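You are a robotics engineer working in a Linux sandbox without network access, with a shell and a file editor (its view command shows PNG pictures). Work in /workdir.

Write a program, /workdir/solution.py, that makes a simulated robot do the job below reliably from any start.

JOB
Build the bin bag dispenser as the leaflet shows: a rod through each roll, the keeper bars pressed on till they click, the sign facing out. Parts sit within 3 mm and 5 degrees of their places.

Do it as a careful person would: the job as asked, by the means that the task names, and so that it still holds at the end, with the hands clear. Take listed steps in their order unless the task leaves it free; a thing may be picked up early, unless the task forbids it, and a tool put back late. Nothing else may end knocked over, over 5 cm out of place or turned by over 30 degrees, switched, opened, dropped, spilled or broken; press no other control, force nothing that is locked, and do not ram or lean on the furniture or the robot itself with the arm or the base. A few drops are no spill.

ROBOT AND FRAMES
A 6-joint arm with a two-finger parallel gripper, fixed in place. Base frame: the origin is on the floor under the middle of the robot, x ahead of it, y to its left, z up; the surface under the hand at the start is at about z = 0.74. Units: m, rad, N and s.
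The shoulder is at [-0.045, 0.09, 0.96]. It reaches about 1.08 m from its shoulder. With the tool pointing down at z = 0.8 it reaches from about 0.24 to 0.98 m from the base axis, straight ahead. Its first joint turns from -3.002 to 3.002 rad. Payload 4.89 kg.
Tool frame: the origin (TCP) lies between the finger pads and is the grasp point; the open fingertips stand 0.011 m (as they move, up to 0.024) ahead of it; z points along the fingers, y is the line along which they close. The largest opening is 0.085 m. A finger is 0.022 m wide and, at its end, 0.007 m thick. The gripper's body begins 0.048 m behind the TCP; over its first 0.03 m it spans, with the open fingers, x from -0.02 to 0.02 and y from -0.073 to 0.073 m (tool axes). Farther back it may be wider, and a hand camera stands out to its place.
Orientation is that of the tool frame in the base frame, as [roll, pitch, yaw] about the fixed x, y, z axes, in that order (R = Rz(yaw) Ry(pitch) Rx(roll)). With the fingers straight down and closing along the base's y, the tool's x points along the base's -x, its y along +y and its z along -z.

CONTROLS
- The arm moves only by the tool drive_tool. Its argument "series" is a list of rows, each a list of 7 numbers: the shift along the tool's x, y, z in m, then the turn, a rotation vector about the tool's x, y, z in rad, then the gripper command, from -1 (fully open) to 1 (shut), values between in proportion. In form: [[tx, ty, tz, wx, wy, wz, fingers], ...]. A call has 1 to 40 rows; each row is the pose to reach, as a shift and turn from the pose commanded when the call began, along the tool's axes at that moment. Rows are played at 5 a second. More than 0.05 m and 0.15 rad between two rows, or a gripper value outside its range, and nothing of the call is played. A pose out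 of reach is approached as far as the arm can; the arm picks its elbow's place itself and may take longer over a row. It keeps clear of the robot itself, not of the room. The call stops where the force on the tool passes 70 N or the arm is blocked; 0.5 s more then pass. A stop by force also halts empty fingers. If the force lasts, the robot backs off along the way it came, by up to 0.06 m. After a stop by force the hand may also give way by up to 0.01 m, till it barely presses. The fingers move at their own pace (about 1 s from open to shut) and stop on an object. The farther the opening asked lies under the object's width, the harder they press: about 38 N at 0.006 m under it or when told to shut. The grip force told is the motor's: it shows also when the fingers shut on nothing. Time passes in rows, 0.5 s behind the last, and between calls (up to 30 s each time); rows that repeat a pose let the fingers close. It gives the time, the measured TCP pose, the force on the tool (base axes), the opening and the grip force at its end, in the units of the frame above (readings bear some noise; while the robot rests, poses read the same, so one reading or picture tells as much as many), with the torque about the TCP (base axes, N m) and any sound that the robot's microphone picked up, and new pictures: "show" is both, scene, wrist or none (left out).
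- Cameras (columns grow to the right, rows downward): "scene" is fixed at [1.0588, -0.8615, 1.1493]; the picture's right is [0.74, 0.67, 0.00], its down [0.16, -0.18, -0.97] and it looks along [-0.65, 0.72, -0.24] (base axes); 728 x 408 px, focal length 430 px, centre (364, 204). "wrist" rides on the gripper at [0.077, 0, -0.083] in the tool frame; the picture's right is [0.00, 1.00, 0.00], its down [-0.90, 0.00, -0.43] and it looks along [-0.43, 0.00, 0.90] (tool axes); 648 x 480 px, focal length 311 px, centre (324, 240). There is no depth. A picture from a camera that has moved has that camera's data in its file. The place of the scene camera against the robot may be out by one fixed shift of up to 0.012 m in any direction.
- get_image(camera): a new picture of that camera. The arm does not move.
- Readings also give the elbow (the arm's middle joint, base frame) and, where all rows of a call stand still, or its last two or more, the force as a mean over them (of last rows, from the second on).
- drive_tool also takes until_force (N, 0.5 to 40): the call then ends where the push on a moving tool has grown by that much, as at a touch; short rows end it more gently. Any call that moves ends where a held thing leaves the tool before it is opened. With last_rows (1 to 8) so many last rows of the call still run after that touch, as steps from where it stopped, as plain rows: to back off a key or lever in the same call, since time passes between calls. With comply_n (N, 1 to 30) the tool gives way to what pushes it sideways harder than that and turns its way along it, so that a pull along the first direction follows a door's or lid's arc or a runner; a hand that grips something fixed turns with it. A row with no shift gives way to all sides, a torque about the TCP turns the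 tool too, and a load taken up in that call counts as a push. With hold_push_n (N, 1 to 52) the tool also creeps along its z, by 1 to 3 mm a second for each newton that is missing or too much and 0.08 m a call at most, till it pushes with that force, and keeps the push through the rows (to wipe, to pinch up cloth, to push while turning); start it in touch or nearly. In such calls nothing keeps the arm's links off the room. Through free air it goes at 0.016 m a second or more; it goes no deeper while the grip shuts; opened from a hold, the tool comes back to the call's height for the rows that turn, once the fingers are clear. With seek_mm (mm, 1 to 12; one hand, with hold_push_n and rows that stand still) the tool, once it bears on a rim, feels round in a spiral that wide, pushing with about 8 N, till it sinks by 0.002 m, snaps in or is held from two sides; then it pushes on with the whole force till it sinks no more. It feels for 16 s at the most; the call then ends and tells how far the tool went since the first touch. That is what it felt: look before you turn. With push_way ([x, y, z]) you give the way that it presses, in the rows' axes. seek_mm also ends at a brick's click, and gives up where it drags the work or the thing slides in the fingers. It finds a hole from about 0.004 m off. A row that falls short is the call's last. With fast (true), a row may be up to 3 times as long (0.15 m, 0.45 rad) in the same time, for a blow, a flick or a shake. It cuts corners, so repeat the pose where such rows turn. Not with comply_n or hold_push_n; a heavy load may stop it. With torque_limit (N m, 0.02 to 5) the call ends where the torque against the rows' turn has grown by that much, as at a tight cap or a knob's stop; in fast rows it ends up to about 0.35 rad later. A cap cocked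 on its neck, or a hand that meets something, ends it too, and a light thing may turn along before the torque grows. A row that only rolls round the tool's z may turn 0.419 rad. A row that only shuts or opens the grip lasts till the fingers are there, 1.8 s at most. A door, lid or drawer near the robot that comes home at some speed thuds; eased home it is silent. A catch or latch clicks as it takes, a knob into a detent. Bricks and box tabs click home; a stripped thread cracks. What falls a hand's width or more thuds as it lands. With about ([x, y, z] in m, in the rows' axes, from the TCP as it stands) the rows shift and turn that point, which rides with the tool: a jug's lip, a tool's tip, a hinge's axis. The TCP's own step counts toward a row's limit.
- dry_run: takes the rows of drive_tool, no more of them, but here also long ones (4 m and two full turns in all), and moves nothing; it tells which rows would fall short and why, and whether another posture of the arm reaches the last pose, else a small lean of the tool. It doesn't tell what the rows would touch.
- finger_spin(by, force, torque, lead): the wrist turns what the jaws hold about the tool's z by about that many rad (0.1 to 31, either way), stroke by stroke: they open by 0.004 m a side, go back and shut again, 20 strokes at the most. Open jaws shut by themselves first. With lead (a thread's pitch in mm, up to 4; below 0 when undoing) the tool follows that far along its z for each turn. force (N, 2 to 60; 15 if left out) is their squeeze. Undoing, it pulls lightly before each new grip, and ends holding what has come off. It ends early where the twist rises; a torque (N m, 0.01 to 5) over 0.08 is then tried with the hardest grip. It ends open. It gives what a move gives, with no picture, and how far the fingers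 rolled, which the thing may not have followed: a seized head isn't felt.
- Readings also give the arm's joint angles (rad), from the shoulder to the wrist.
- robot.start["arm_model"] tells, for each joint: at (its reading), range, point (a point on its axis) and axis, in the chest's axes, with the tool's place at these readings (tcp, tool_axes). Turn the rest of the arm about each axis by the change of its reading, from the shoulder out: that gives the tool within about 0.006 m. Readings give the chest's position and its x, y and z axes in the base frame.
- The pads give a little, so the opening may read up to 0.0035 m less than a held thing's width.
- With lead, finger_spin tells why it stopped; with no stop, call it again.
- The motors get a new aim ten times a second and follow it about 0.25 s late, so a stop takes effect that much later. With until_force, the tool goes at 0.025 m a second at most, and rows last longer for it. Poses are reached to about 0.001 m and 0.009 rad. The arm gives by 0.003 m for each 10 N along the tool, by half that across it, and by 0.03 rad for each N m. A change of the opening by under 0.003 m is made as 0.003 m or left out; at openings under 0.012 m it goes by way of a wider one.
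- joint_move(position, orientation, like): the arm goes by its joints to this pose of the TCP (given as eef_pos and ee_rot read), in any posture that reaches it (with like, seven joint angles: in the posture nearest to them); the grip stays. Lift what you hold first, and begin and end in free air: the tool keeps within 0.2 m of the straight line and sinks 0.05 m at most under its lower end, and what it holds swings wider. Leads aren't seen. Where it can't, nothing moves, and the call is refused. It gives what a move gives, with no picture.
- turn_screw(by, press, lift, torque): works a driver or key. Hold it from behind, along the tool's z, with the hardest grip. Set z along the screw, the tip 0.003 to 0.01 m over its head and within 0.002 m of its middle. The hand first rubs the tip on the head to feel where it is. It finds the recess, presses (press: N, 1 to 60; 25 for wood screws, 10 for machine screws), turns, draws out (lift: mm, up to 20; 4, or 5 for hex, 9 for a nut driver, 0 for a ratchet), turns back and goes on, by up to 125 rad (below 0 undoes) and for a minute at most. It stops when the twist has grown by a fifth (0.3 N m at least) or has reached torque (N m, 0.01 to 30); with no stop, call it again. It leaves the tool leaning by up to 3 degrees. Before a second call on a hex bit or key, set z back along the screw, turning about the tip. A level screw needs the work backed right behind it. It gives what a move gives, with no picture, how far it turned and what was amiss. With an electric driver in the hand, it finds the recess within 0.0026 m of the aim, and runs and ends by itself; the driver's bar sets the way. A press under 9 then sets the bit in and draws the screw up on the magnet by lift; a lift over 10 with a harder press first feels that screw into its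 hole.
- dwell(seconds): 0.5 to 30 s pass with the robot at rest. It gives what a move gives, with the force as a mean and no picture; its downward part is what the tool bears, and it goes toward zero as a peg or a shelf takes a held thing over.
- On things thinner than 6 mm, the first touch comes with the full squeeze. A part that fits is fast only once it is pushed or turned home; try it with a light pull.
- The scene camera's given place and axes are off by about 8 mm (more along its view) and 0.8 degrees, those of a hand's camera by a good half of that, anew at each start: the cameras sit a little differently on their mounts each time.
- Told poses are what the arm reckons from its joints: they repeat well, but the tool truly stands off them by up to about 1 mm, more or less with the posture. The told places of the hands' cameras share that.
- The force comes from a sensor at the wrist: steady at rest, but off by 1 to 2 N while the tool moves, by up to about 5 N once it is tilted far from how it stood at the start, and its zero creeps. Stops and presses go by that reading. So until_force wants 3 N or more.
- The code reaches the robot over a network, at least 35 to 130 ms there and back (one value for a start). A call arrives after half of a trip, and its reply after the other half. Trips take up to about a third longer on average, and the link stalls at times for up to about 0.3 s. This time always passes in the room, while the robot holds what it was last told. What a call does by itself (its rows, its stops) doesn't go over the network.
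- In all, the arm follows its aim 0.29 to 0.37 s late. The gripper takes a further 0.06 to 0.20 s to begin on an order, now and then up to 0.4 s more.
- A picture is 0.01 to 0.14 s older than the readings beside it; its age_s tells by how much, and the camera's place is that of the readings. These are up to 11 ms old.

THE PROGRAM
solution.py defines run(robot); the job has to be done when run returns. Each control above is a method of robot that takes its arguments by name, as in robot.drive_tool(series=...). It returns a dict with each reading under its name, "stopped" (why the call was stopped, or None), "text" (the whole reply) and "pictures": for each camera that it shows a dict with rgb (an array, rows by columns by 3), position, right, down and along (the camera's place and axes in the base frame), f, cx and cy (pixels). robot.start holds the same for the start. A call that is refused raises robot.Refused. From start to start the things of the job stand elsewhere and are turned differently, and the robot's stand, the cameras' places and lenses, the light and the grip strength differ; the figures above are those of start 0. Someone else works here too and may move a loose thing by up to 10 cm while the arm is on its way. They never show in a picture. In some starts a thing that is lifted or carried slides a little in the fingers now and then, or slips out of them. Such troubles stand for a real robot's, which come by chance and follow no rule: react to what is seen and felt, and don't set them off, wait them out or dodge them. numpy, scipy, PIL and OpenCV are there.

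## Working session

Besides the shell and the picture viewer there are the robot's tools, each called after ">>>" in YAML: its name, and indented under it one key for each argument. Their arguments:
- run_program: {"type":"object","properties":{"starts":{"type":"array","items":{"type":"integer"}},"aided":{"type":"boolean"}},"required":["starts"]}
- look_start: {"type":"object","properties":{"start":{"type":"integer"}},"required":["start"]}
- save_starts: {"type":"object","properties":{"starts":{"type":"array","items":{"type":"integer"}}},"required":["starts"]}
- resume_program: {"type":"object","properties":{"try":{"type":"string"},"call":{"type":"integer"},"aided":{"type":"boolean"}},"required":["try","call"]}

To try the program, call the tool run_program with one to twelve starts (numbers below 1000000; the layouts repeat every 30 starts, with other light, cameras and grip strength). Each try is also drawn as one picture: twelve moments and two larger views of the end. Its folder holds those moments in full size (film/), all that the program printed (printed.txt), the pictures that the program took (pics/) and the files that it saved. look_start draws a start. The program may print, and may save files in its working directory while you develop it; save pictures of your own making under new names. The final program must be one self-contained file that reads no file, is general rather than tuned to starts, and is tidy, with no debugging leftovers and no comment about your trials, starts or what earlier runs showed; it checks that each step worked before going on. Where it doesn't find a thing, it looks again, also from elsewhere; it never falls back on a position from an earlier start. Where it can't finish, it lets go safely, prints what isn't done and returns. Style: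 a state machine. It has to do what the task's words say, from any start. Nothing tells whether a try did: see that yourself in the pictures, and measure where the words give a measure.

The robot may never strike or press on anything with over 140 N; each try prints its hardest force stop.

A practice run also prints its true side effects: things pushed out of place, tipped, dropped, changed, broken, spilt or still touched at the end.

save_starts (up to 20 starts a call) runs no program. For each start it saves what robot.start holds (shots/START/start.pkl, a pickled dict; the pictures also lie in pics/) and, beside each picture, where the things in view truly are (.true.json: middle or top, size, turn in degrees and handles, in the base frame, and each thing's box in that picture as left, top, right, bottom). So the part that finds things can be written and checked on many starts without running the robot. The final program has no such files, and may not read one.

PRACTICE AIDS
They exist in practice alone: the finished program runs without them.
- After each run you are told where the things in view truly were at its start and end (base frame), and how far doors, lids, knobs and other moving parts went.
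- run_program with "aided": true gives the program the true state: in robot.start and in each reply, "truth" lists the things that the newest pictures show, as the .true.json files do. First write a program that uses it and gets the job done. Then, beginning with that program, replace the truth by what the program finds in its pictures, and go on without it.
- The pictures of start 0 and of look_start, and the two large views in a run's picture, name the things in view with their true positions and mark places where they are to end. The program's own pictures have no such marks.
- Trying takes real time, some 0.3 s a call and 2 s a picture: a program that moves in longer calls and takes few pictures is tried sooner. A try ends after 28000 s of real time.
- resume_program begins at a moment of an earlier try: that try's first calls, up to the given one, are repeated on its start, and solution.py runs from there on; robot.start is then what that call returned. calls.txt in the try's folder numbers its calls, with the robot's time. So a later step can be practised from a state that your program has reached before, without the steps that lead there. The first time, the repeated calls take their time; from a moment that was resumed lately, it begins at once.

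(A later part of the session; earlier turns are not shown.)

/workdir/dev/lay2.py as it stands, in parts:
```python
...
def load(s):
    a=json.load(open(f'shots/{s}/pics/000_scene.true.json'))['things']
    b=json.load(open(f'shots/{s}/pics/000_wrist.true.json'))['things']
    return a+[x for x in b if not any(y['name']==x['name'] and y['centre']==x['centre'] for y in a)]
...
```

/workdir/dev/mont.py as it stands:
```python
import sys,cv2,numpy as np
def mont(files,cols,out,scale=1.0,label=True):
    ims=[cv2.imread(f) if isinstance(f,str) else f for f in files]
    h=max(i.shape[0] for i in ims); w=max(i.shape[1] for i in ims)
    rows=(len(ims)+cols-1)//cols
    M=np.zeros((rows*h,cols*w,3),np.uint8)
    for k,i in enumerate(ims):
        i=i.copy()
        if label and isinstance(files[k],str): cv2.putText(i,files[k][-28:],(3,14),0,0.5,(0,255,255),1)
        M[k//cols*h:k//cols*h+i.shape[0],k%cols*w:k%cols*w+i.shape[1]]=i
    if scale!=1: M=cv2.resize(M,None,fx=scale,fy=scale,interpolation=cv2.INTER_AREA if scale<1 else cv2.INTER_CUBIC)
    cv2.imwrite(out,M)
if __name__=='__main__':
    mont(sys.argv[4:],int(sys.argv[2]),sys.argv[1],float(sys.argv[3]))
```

View /workdir/v/a.png

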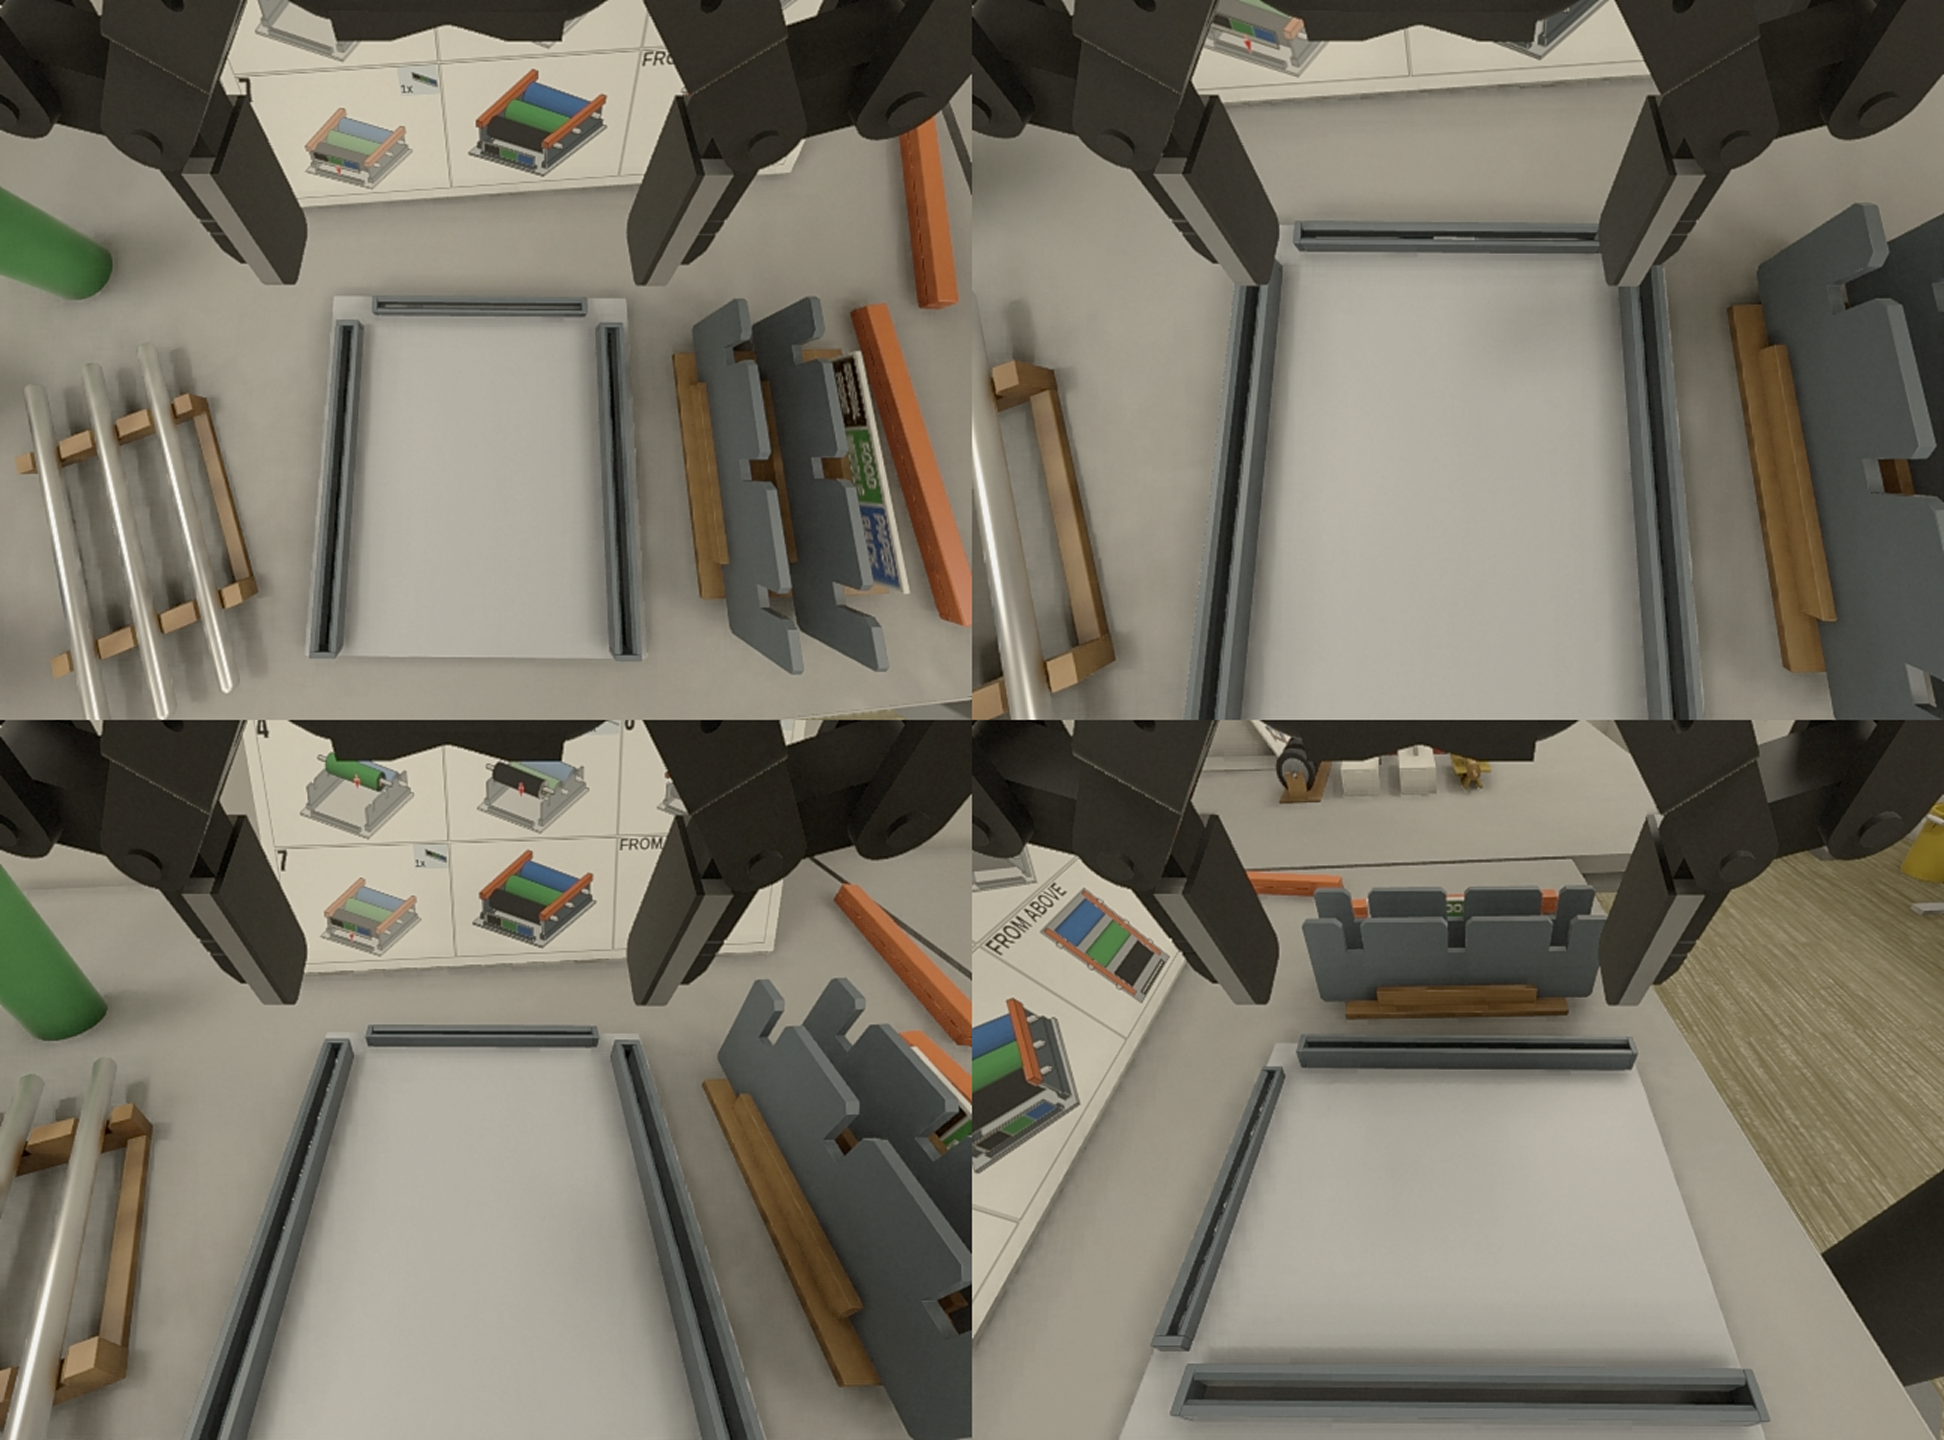

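View /workdir/v/b.png

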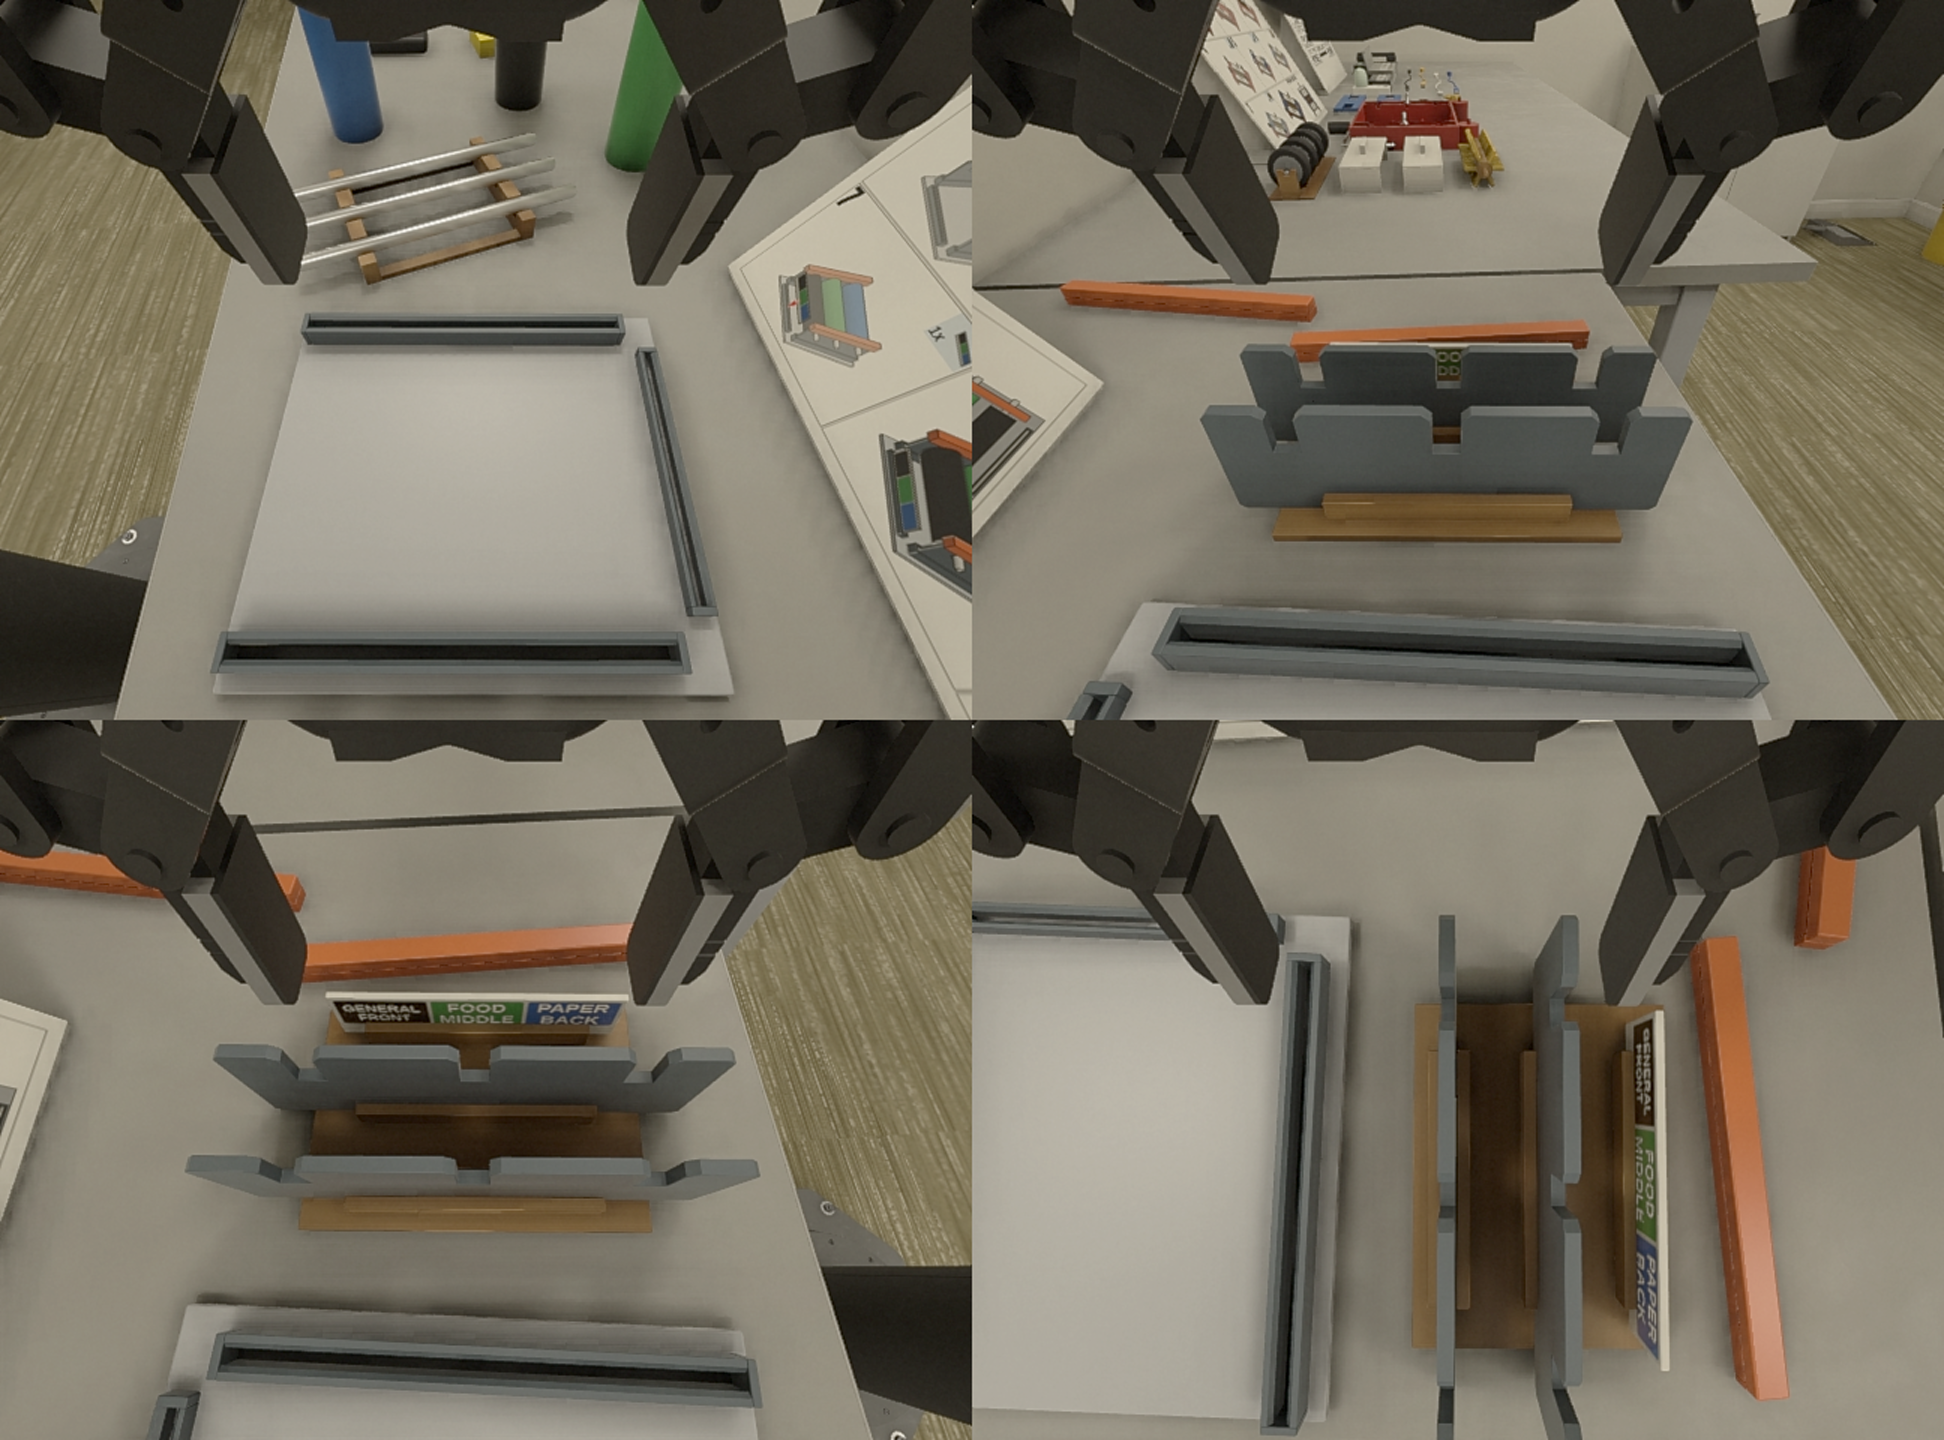

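View /workdir/v/c.png

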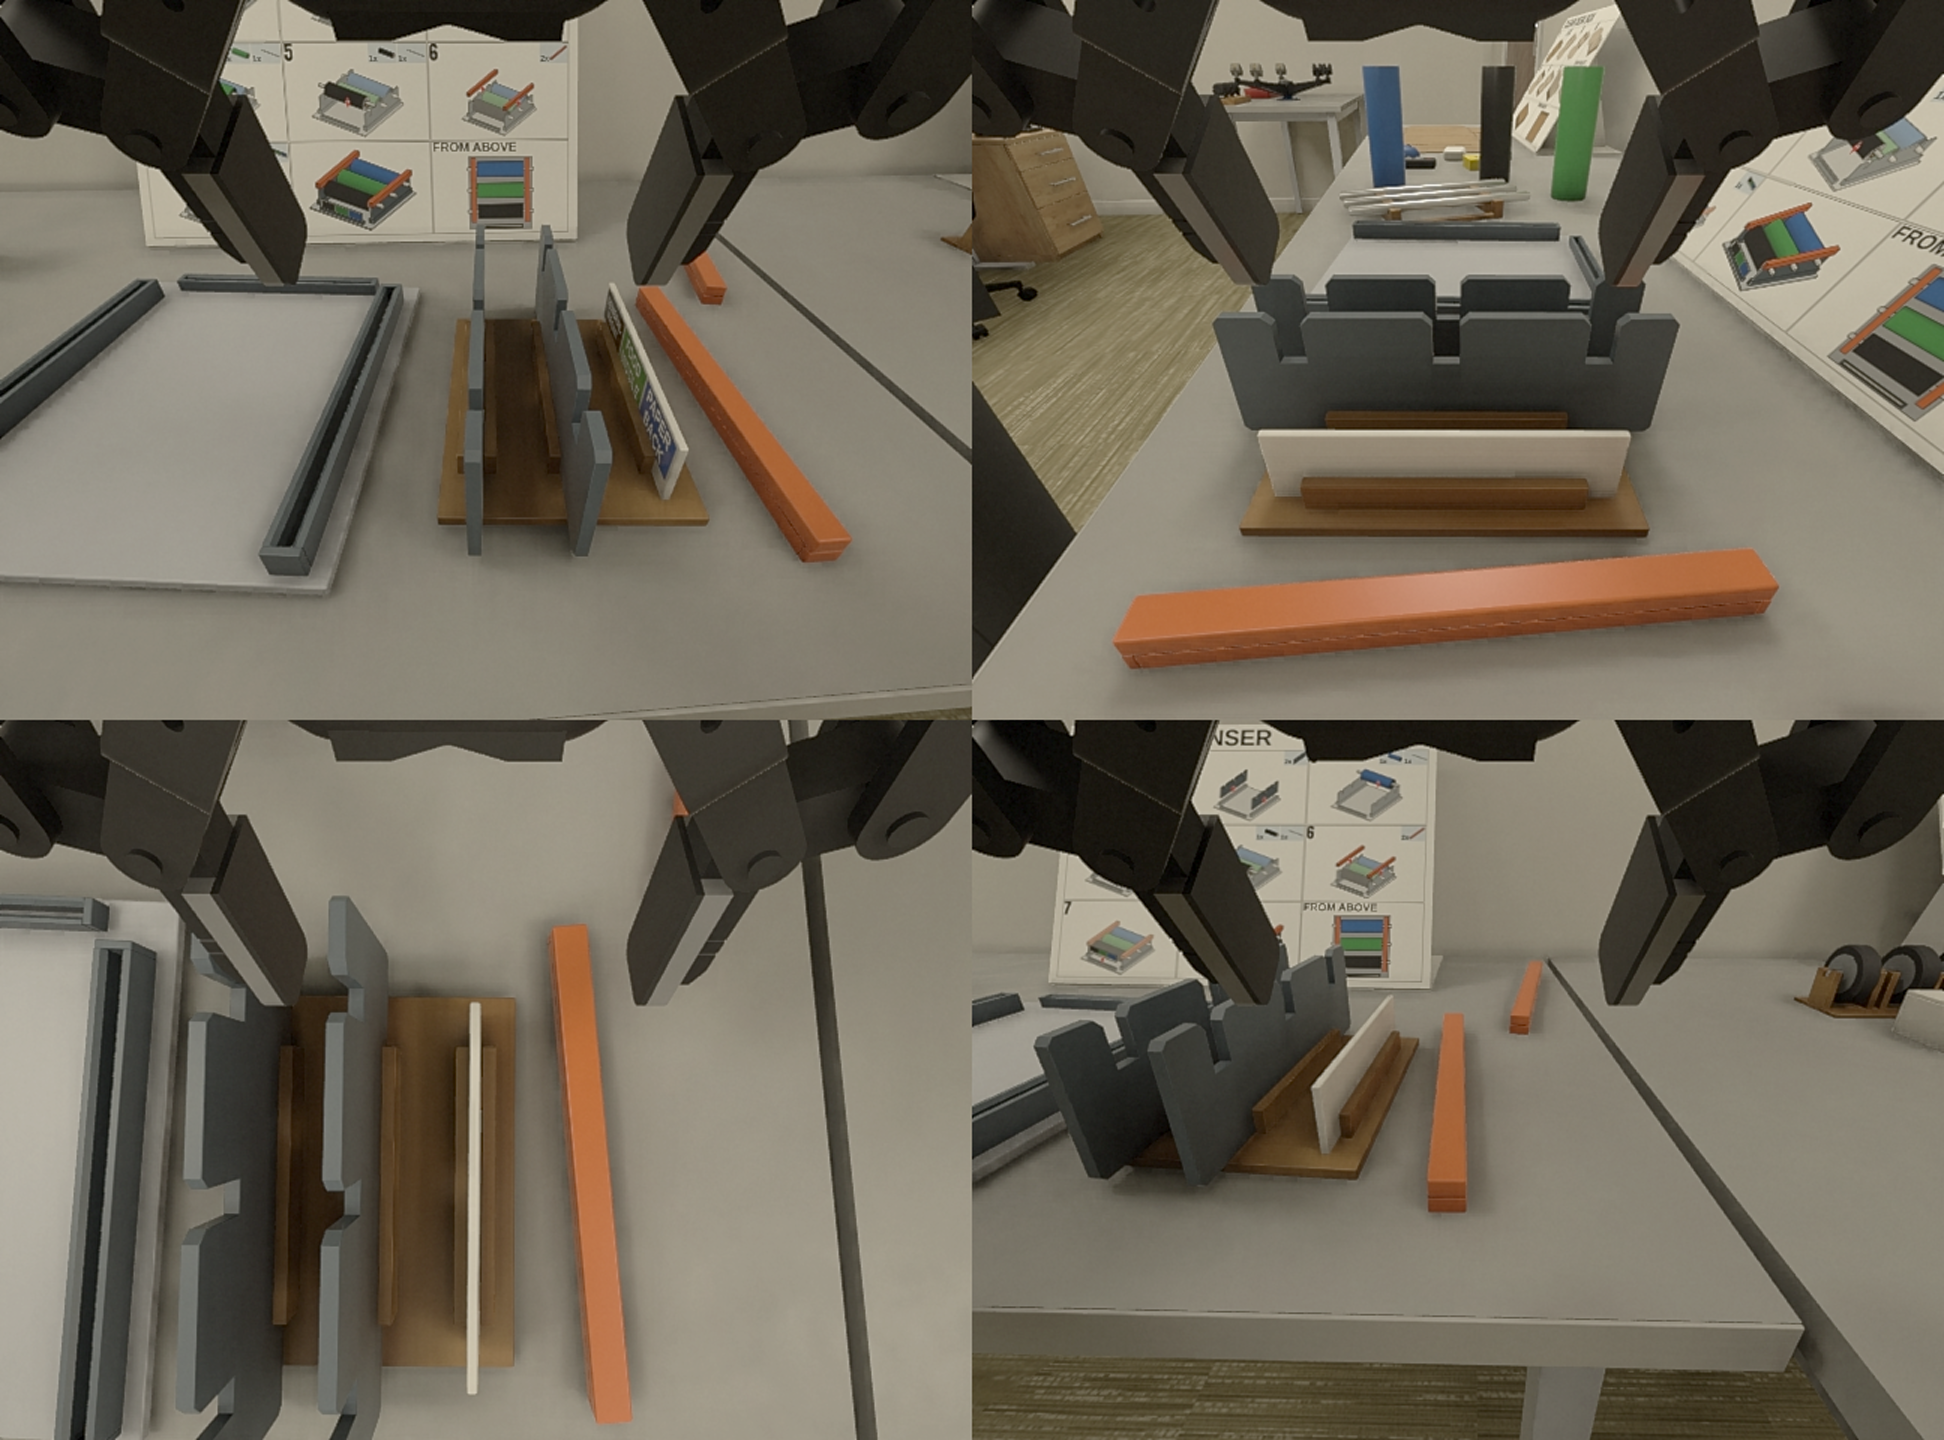

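View /workdir/v/d.png

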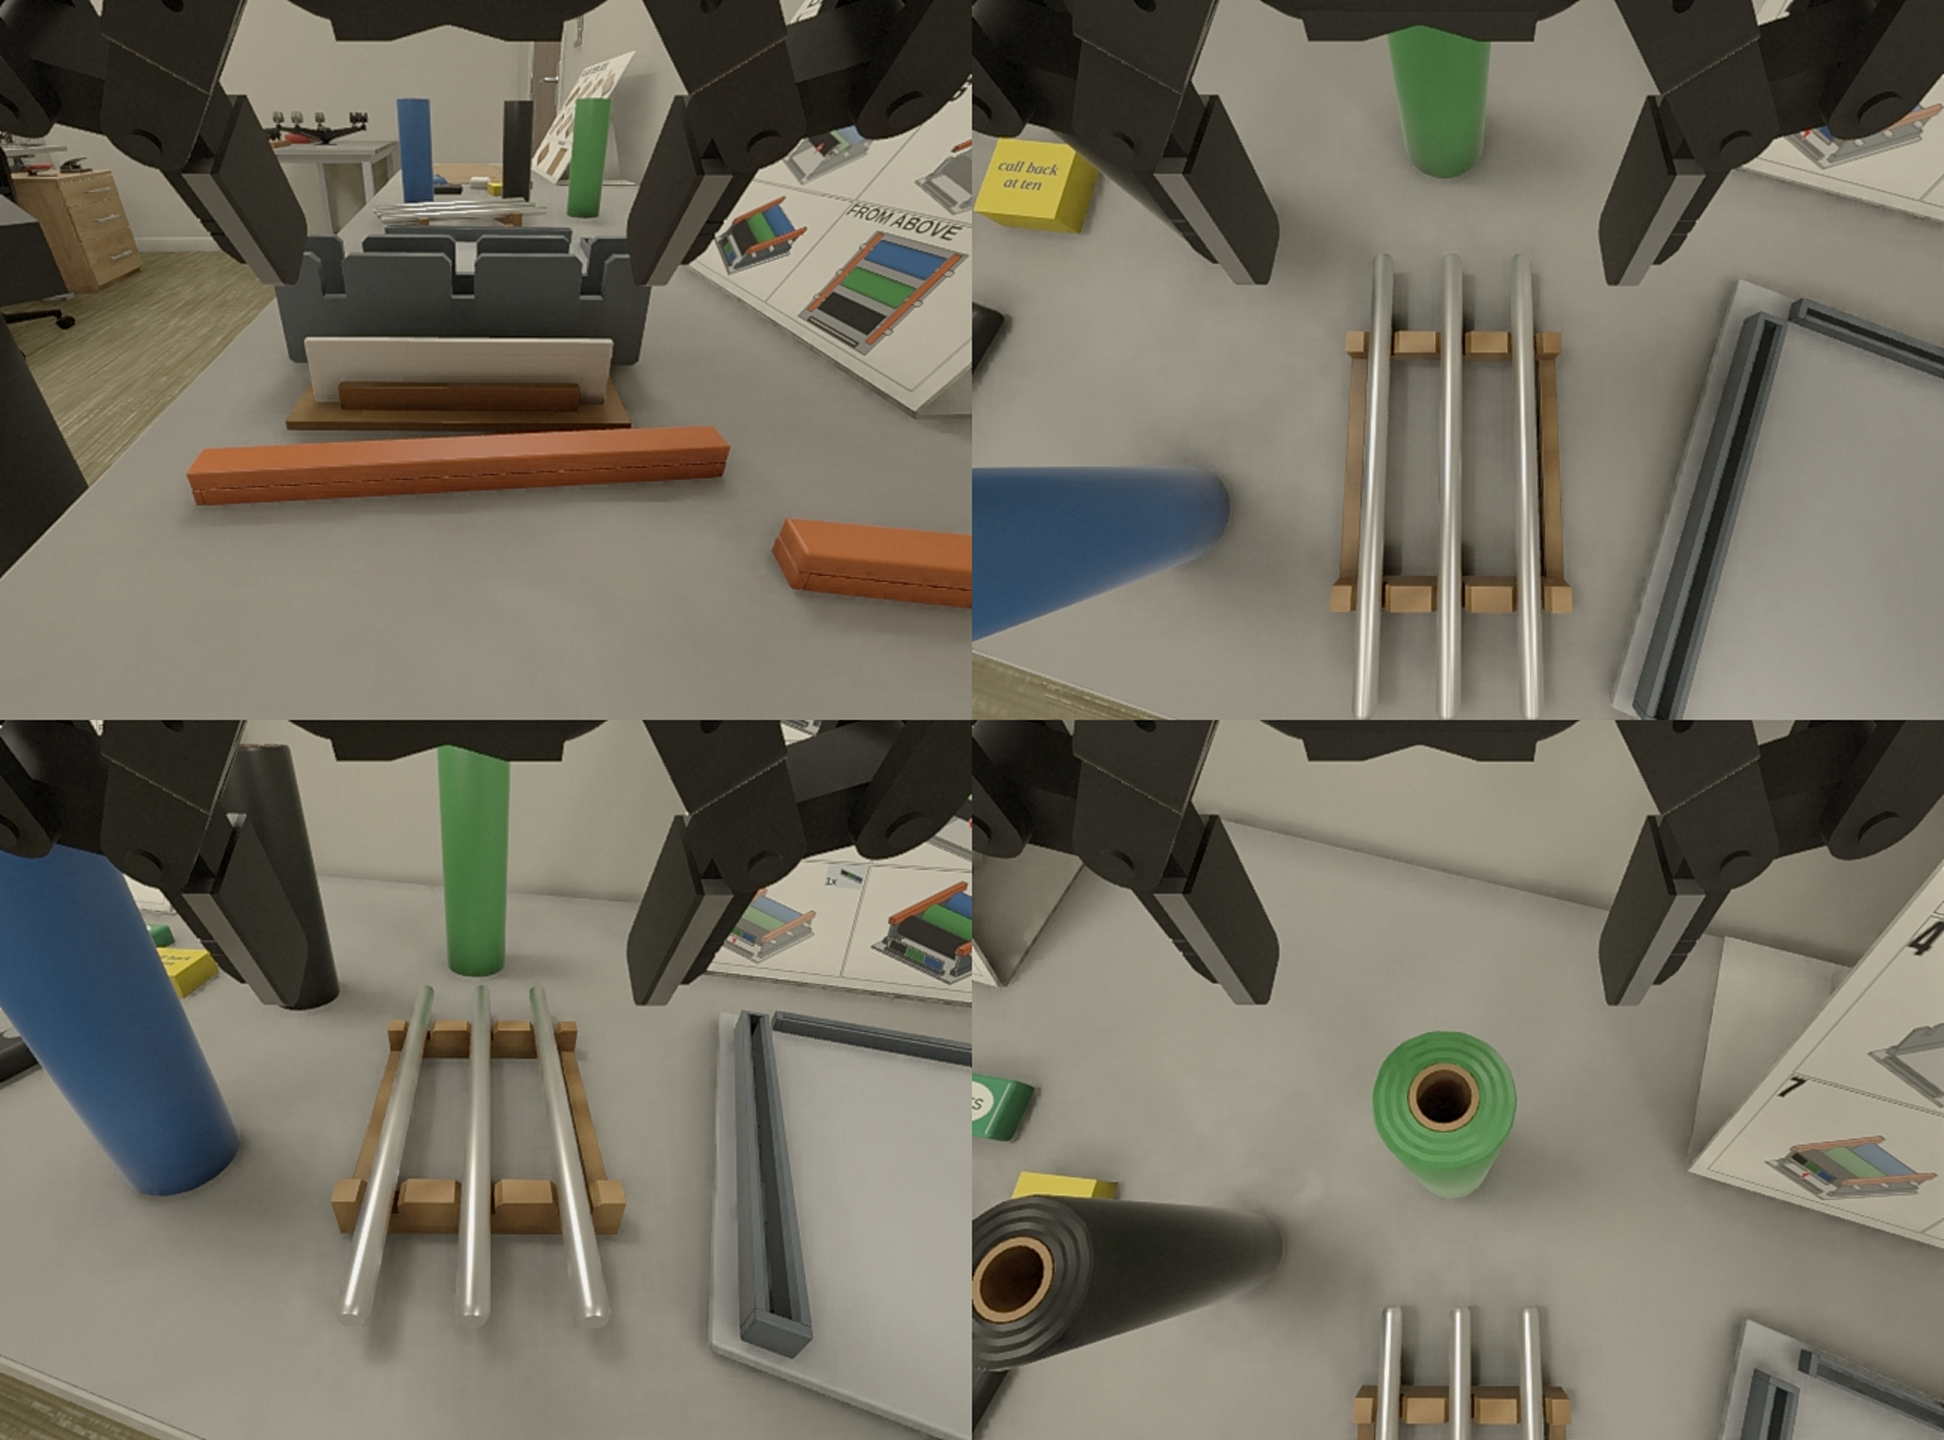

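```bash
cd /workdir; cat > dev/u.py <<'E'
import cv2,pickle,numpy as np,sys,math,json,glob
sys.path.insert(0,'/workdir/dev')
from mont import mont
from scipy.spatial.transform import Rotation as Rot
def hv(a): return np.array([math.cos(a),math.sin(a),0.])
def proj(pic,P):
    d=np.asarray(P)-pic['position']
    z=d@pic['along']
    return np.stack([pic['cx']+pic['f']*(d@pic['right'])/z,pic['cy']+pic['f']*(d@pic['down'])/z],-1)
def rect(pic,o,u,v,ur,vr,res,grid=0.01):
    U=np.arange(ur[0],ur[1],res);V=np.arange(vr[1],vr[0],-res)
    P=np.asarray(o)+U[None,:,None]*np.asarray(u)+V[:,None,None]*np.asarray(v)
    q=(proj(pic,P)-0.5).astype(np.float32)
    im=(255*(pic['rgb'][...,::-1]/255.)**0.6).astype(np.uint8)
    im=cv2.remap(im,q[...,0],q[...,1],cv2.INTER_CUBIC)
    for x in np.arange(math.ceil(ur[0]/grid),ur[1]/grid):
        c=int(round((x*grid-ur[0])/res)); cv2.line(im,(c,0),(c,10),(0,0,255),1); cv2.putText(im,'%d'%round(x*grid*1000),(c-8,22),0,0.35,(0,0,200),1)
        for y in np.arange(math.ceil(vr[0]/grid),vr[1]/grid):
            r=int(round((vr[1]-y*grid)/res)); im[r:r+1,c:c+1]=(0,0,255)
    for y in np.arange(math.ceil(vr[0]/grid),vr[1]/grid):
        r=int(round((vr[1]-y*grid)/res)); cv2.line(im,(0,r),(10,r),(0,0,255),1); cv2.putText(im,'%d'%round(y*grid*1000),(12,r+4),0,0.35,(0,0,200),1)
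    return im
E
python3 - <<'E'
import sys; sys.path.insert(0,'dev')
from u import *
L=pickle.load(open('runs/004_start0/log.pkl','rb'))
W=lambda i:L[i]['pictures']['wrist']
a=math.radians(129)
im=rect(W(0),[0.403,0.422,0.764],hv(a),hv(a+math.pi/2),(-.13,.13),(-.14,.14),0.0003)
a=math.radians(-49)
im2=rect(W(9),np.array([0.534,0.256,0.746])+0.003*hv(a),hv(a+math.pi/2),[0,0,1],(-.13,.13),(-.02,.08),0.0003)
im3=rect(W(10),np.array([0.534,0.256,0.76]),hv(a+math.pi/2),-hv(a),(-.13,.13),(-.09,.08),0.0003)
mont([im,np.vstack([im2,im3])],2,'v/a.png')
E
```

```text
(no output)
```

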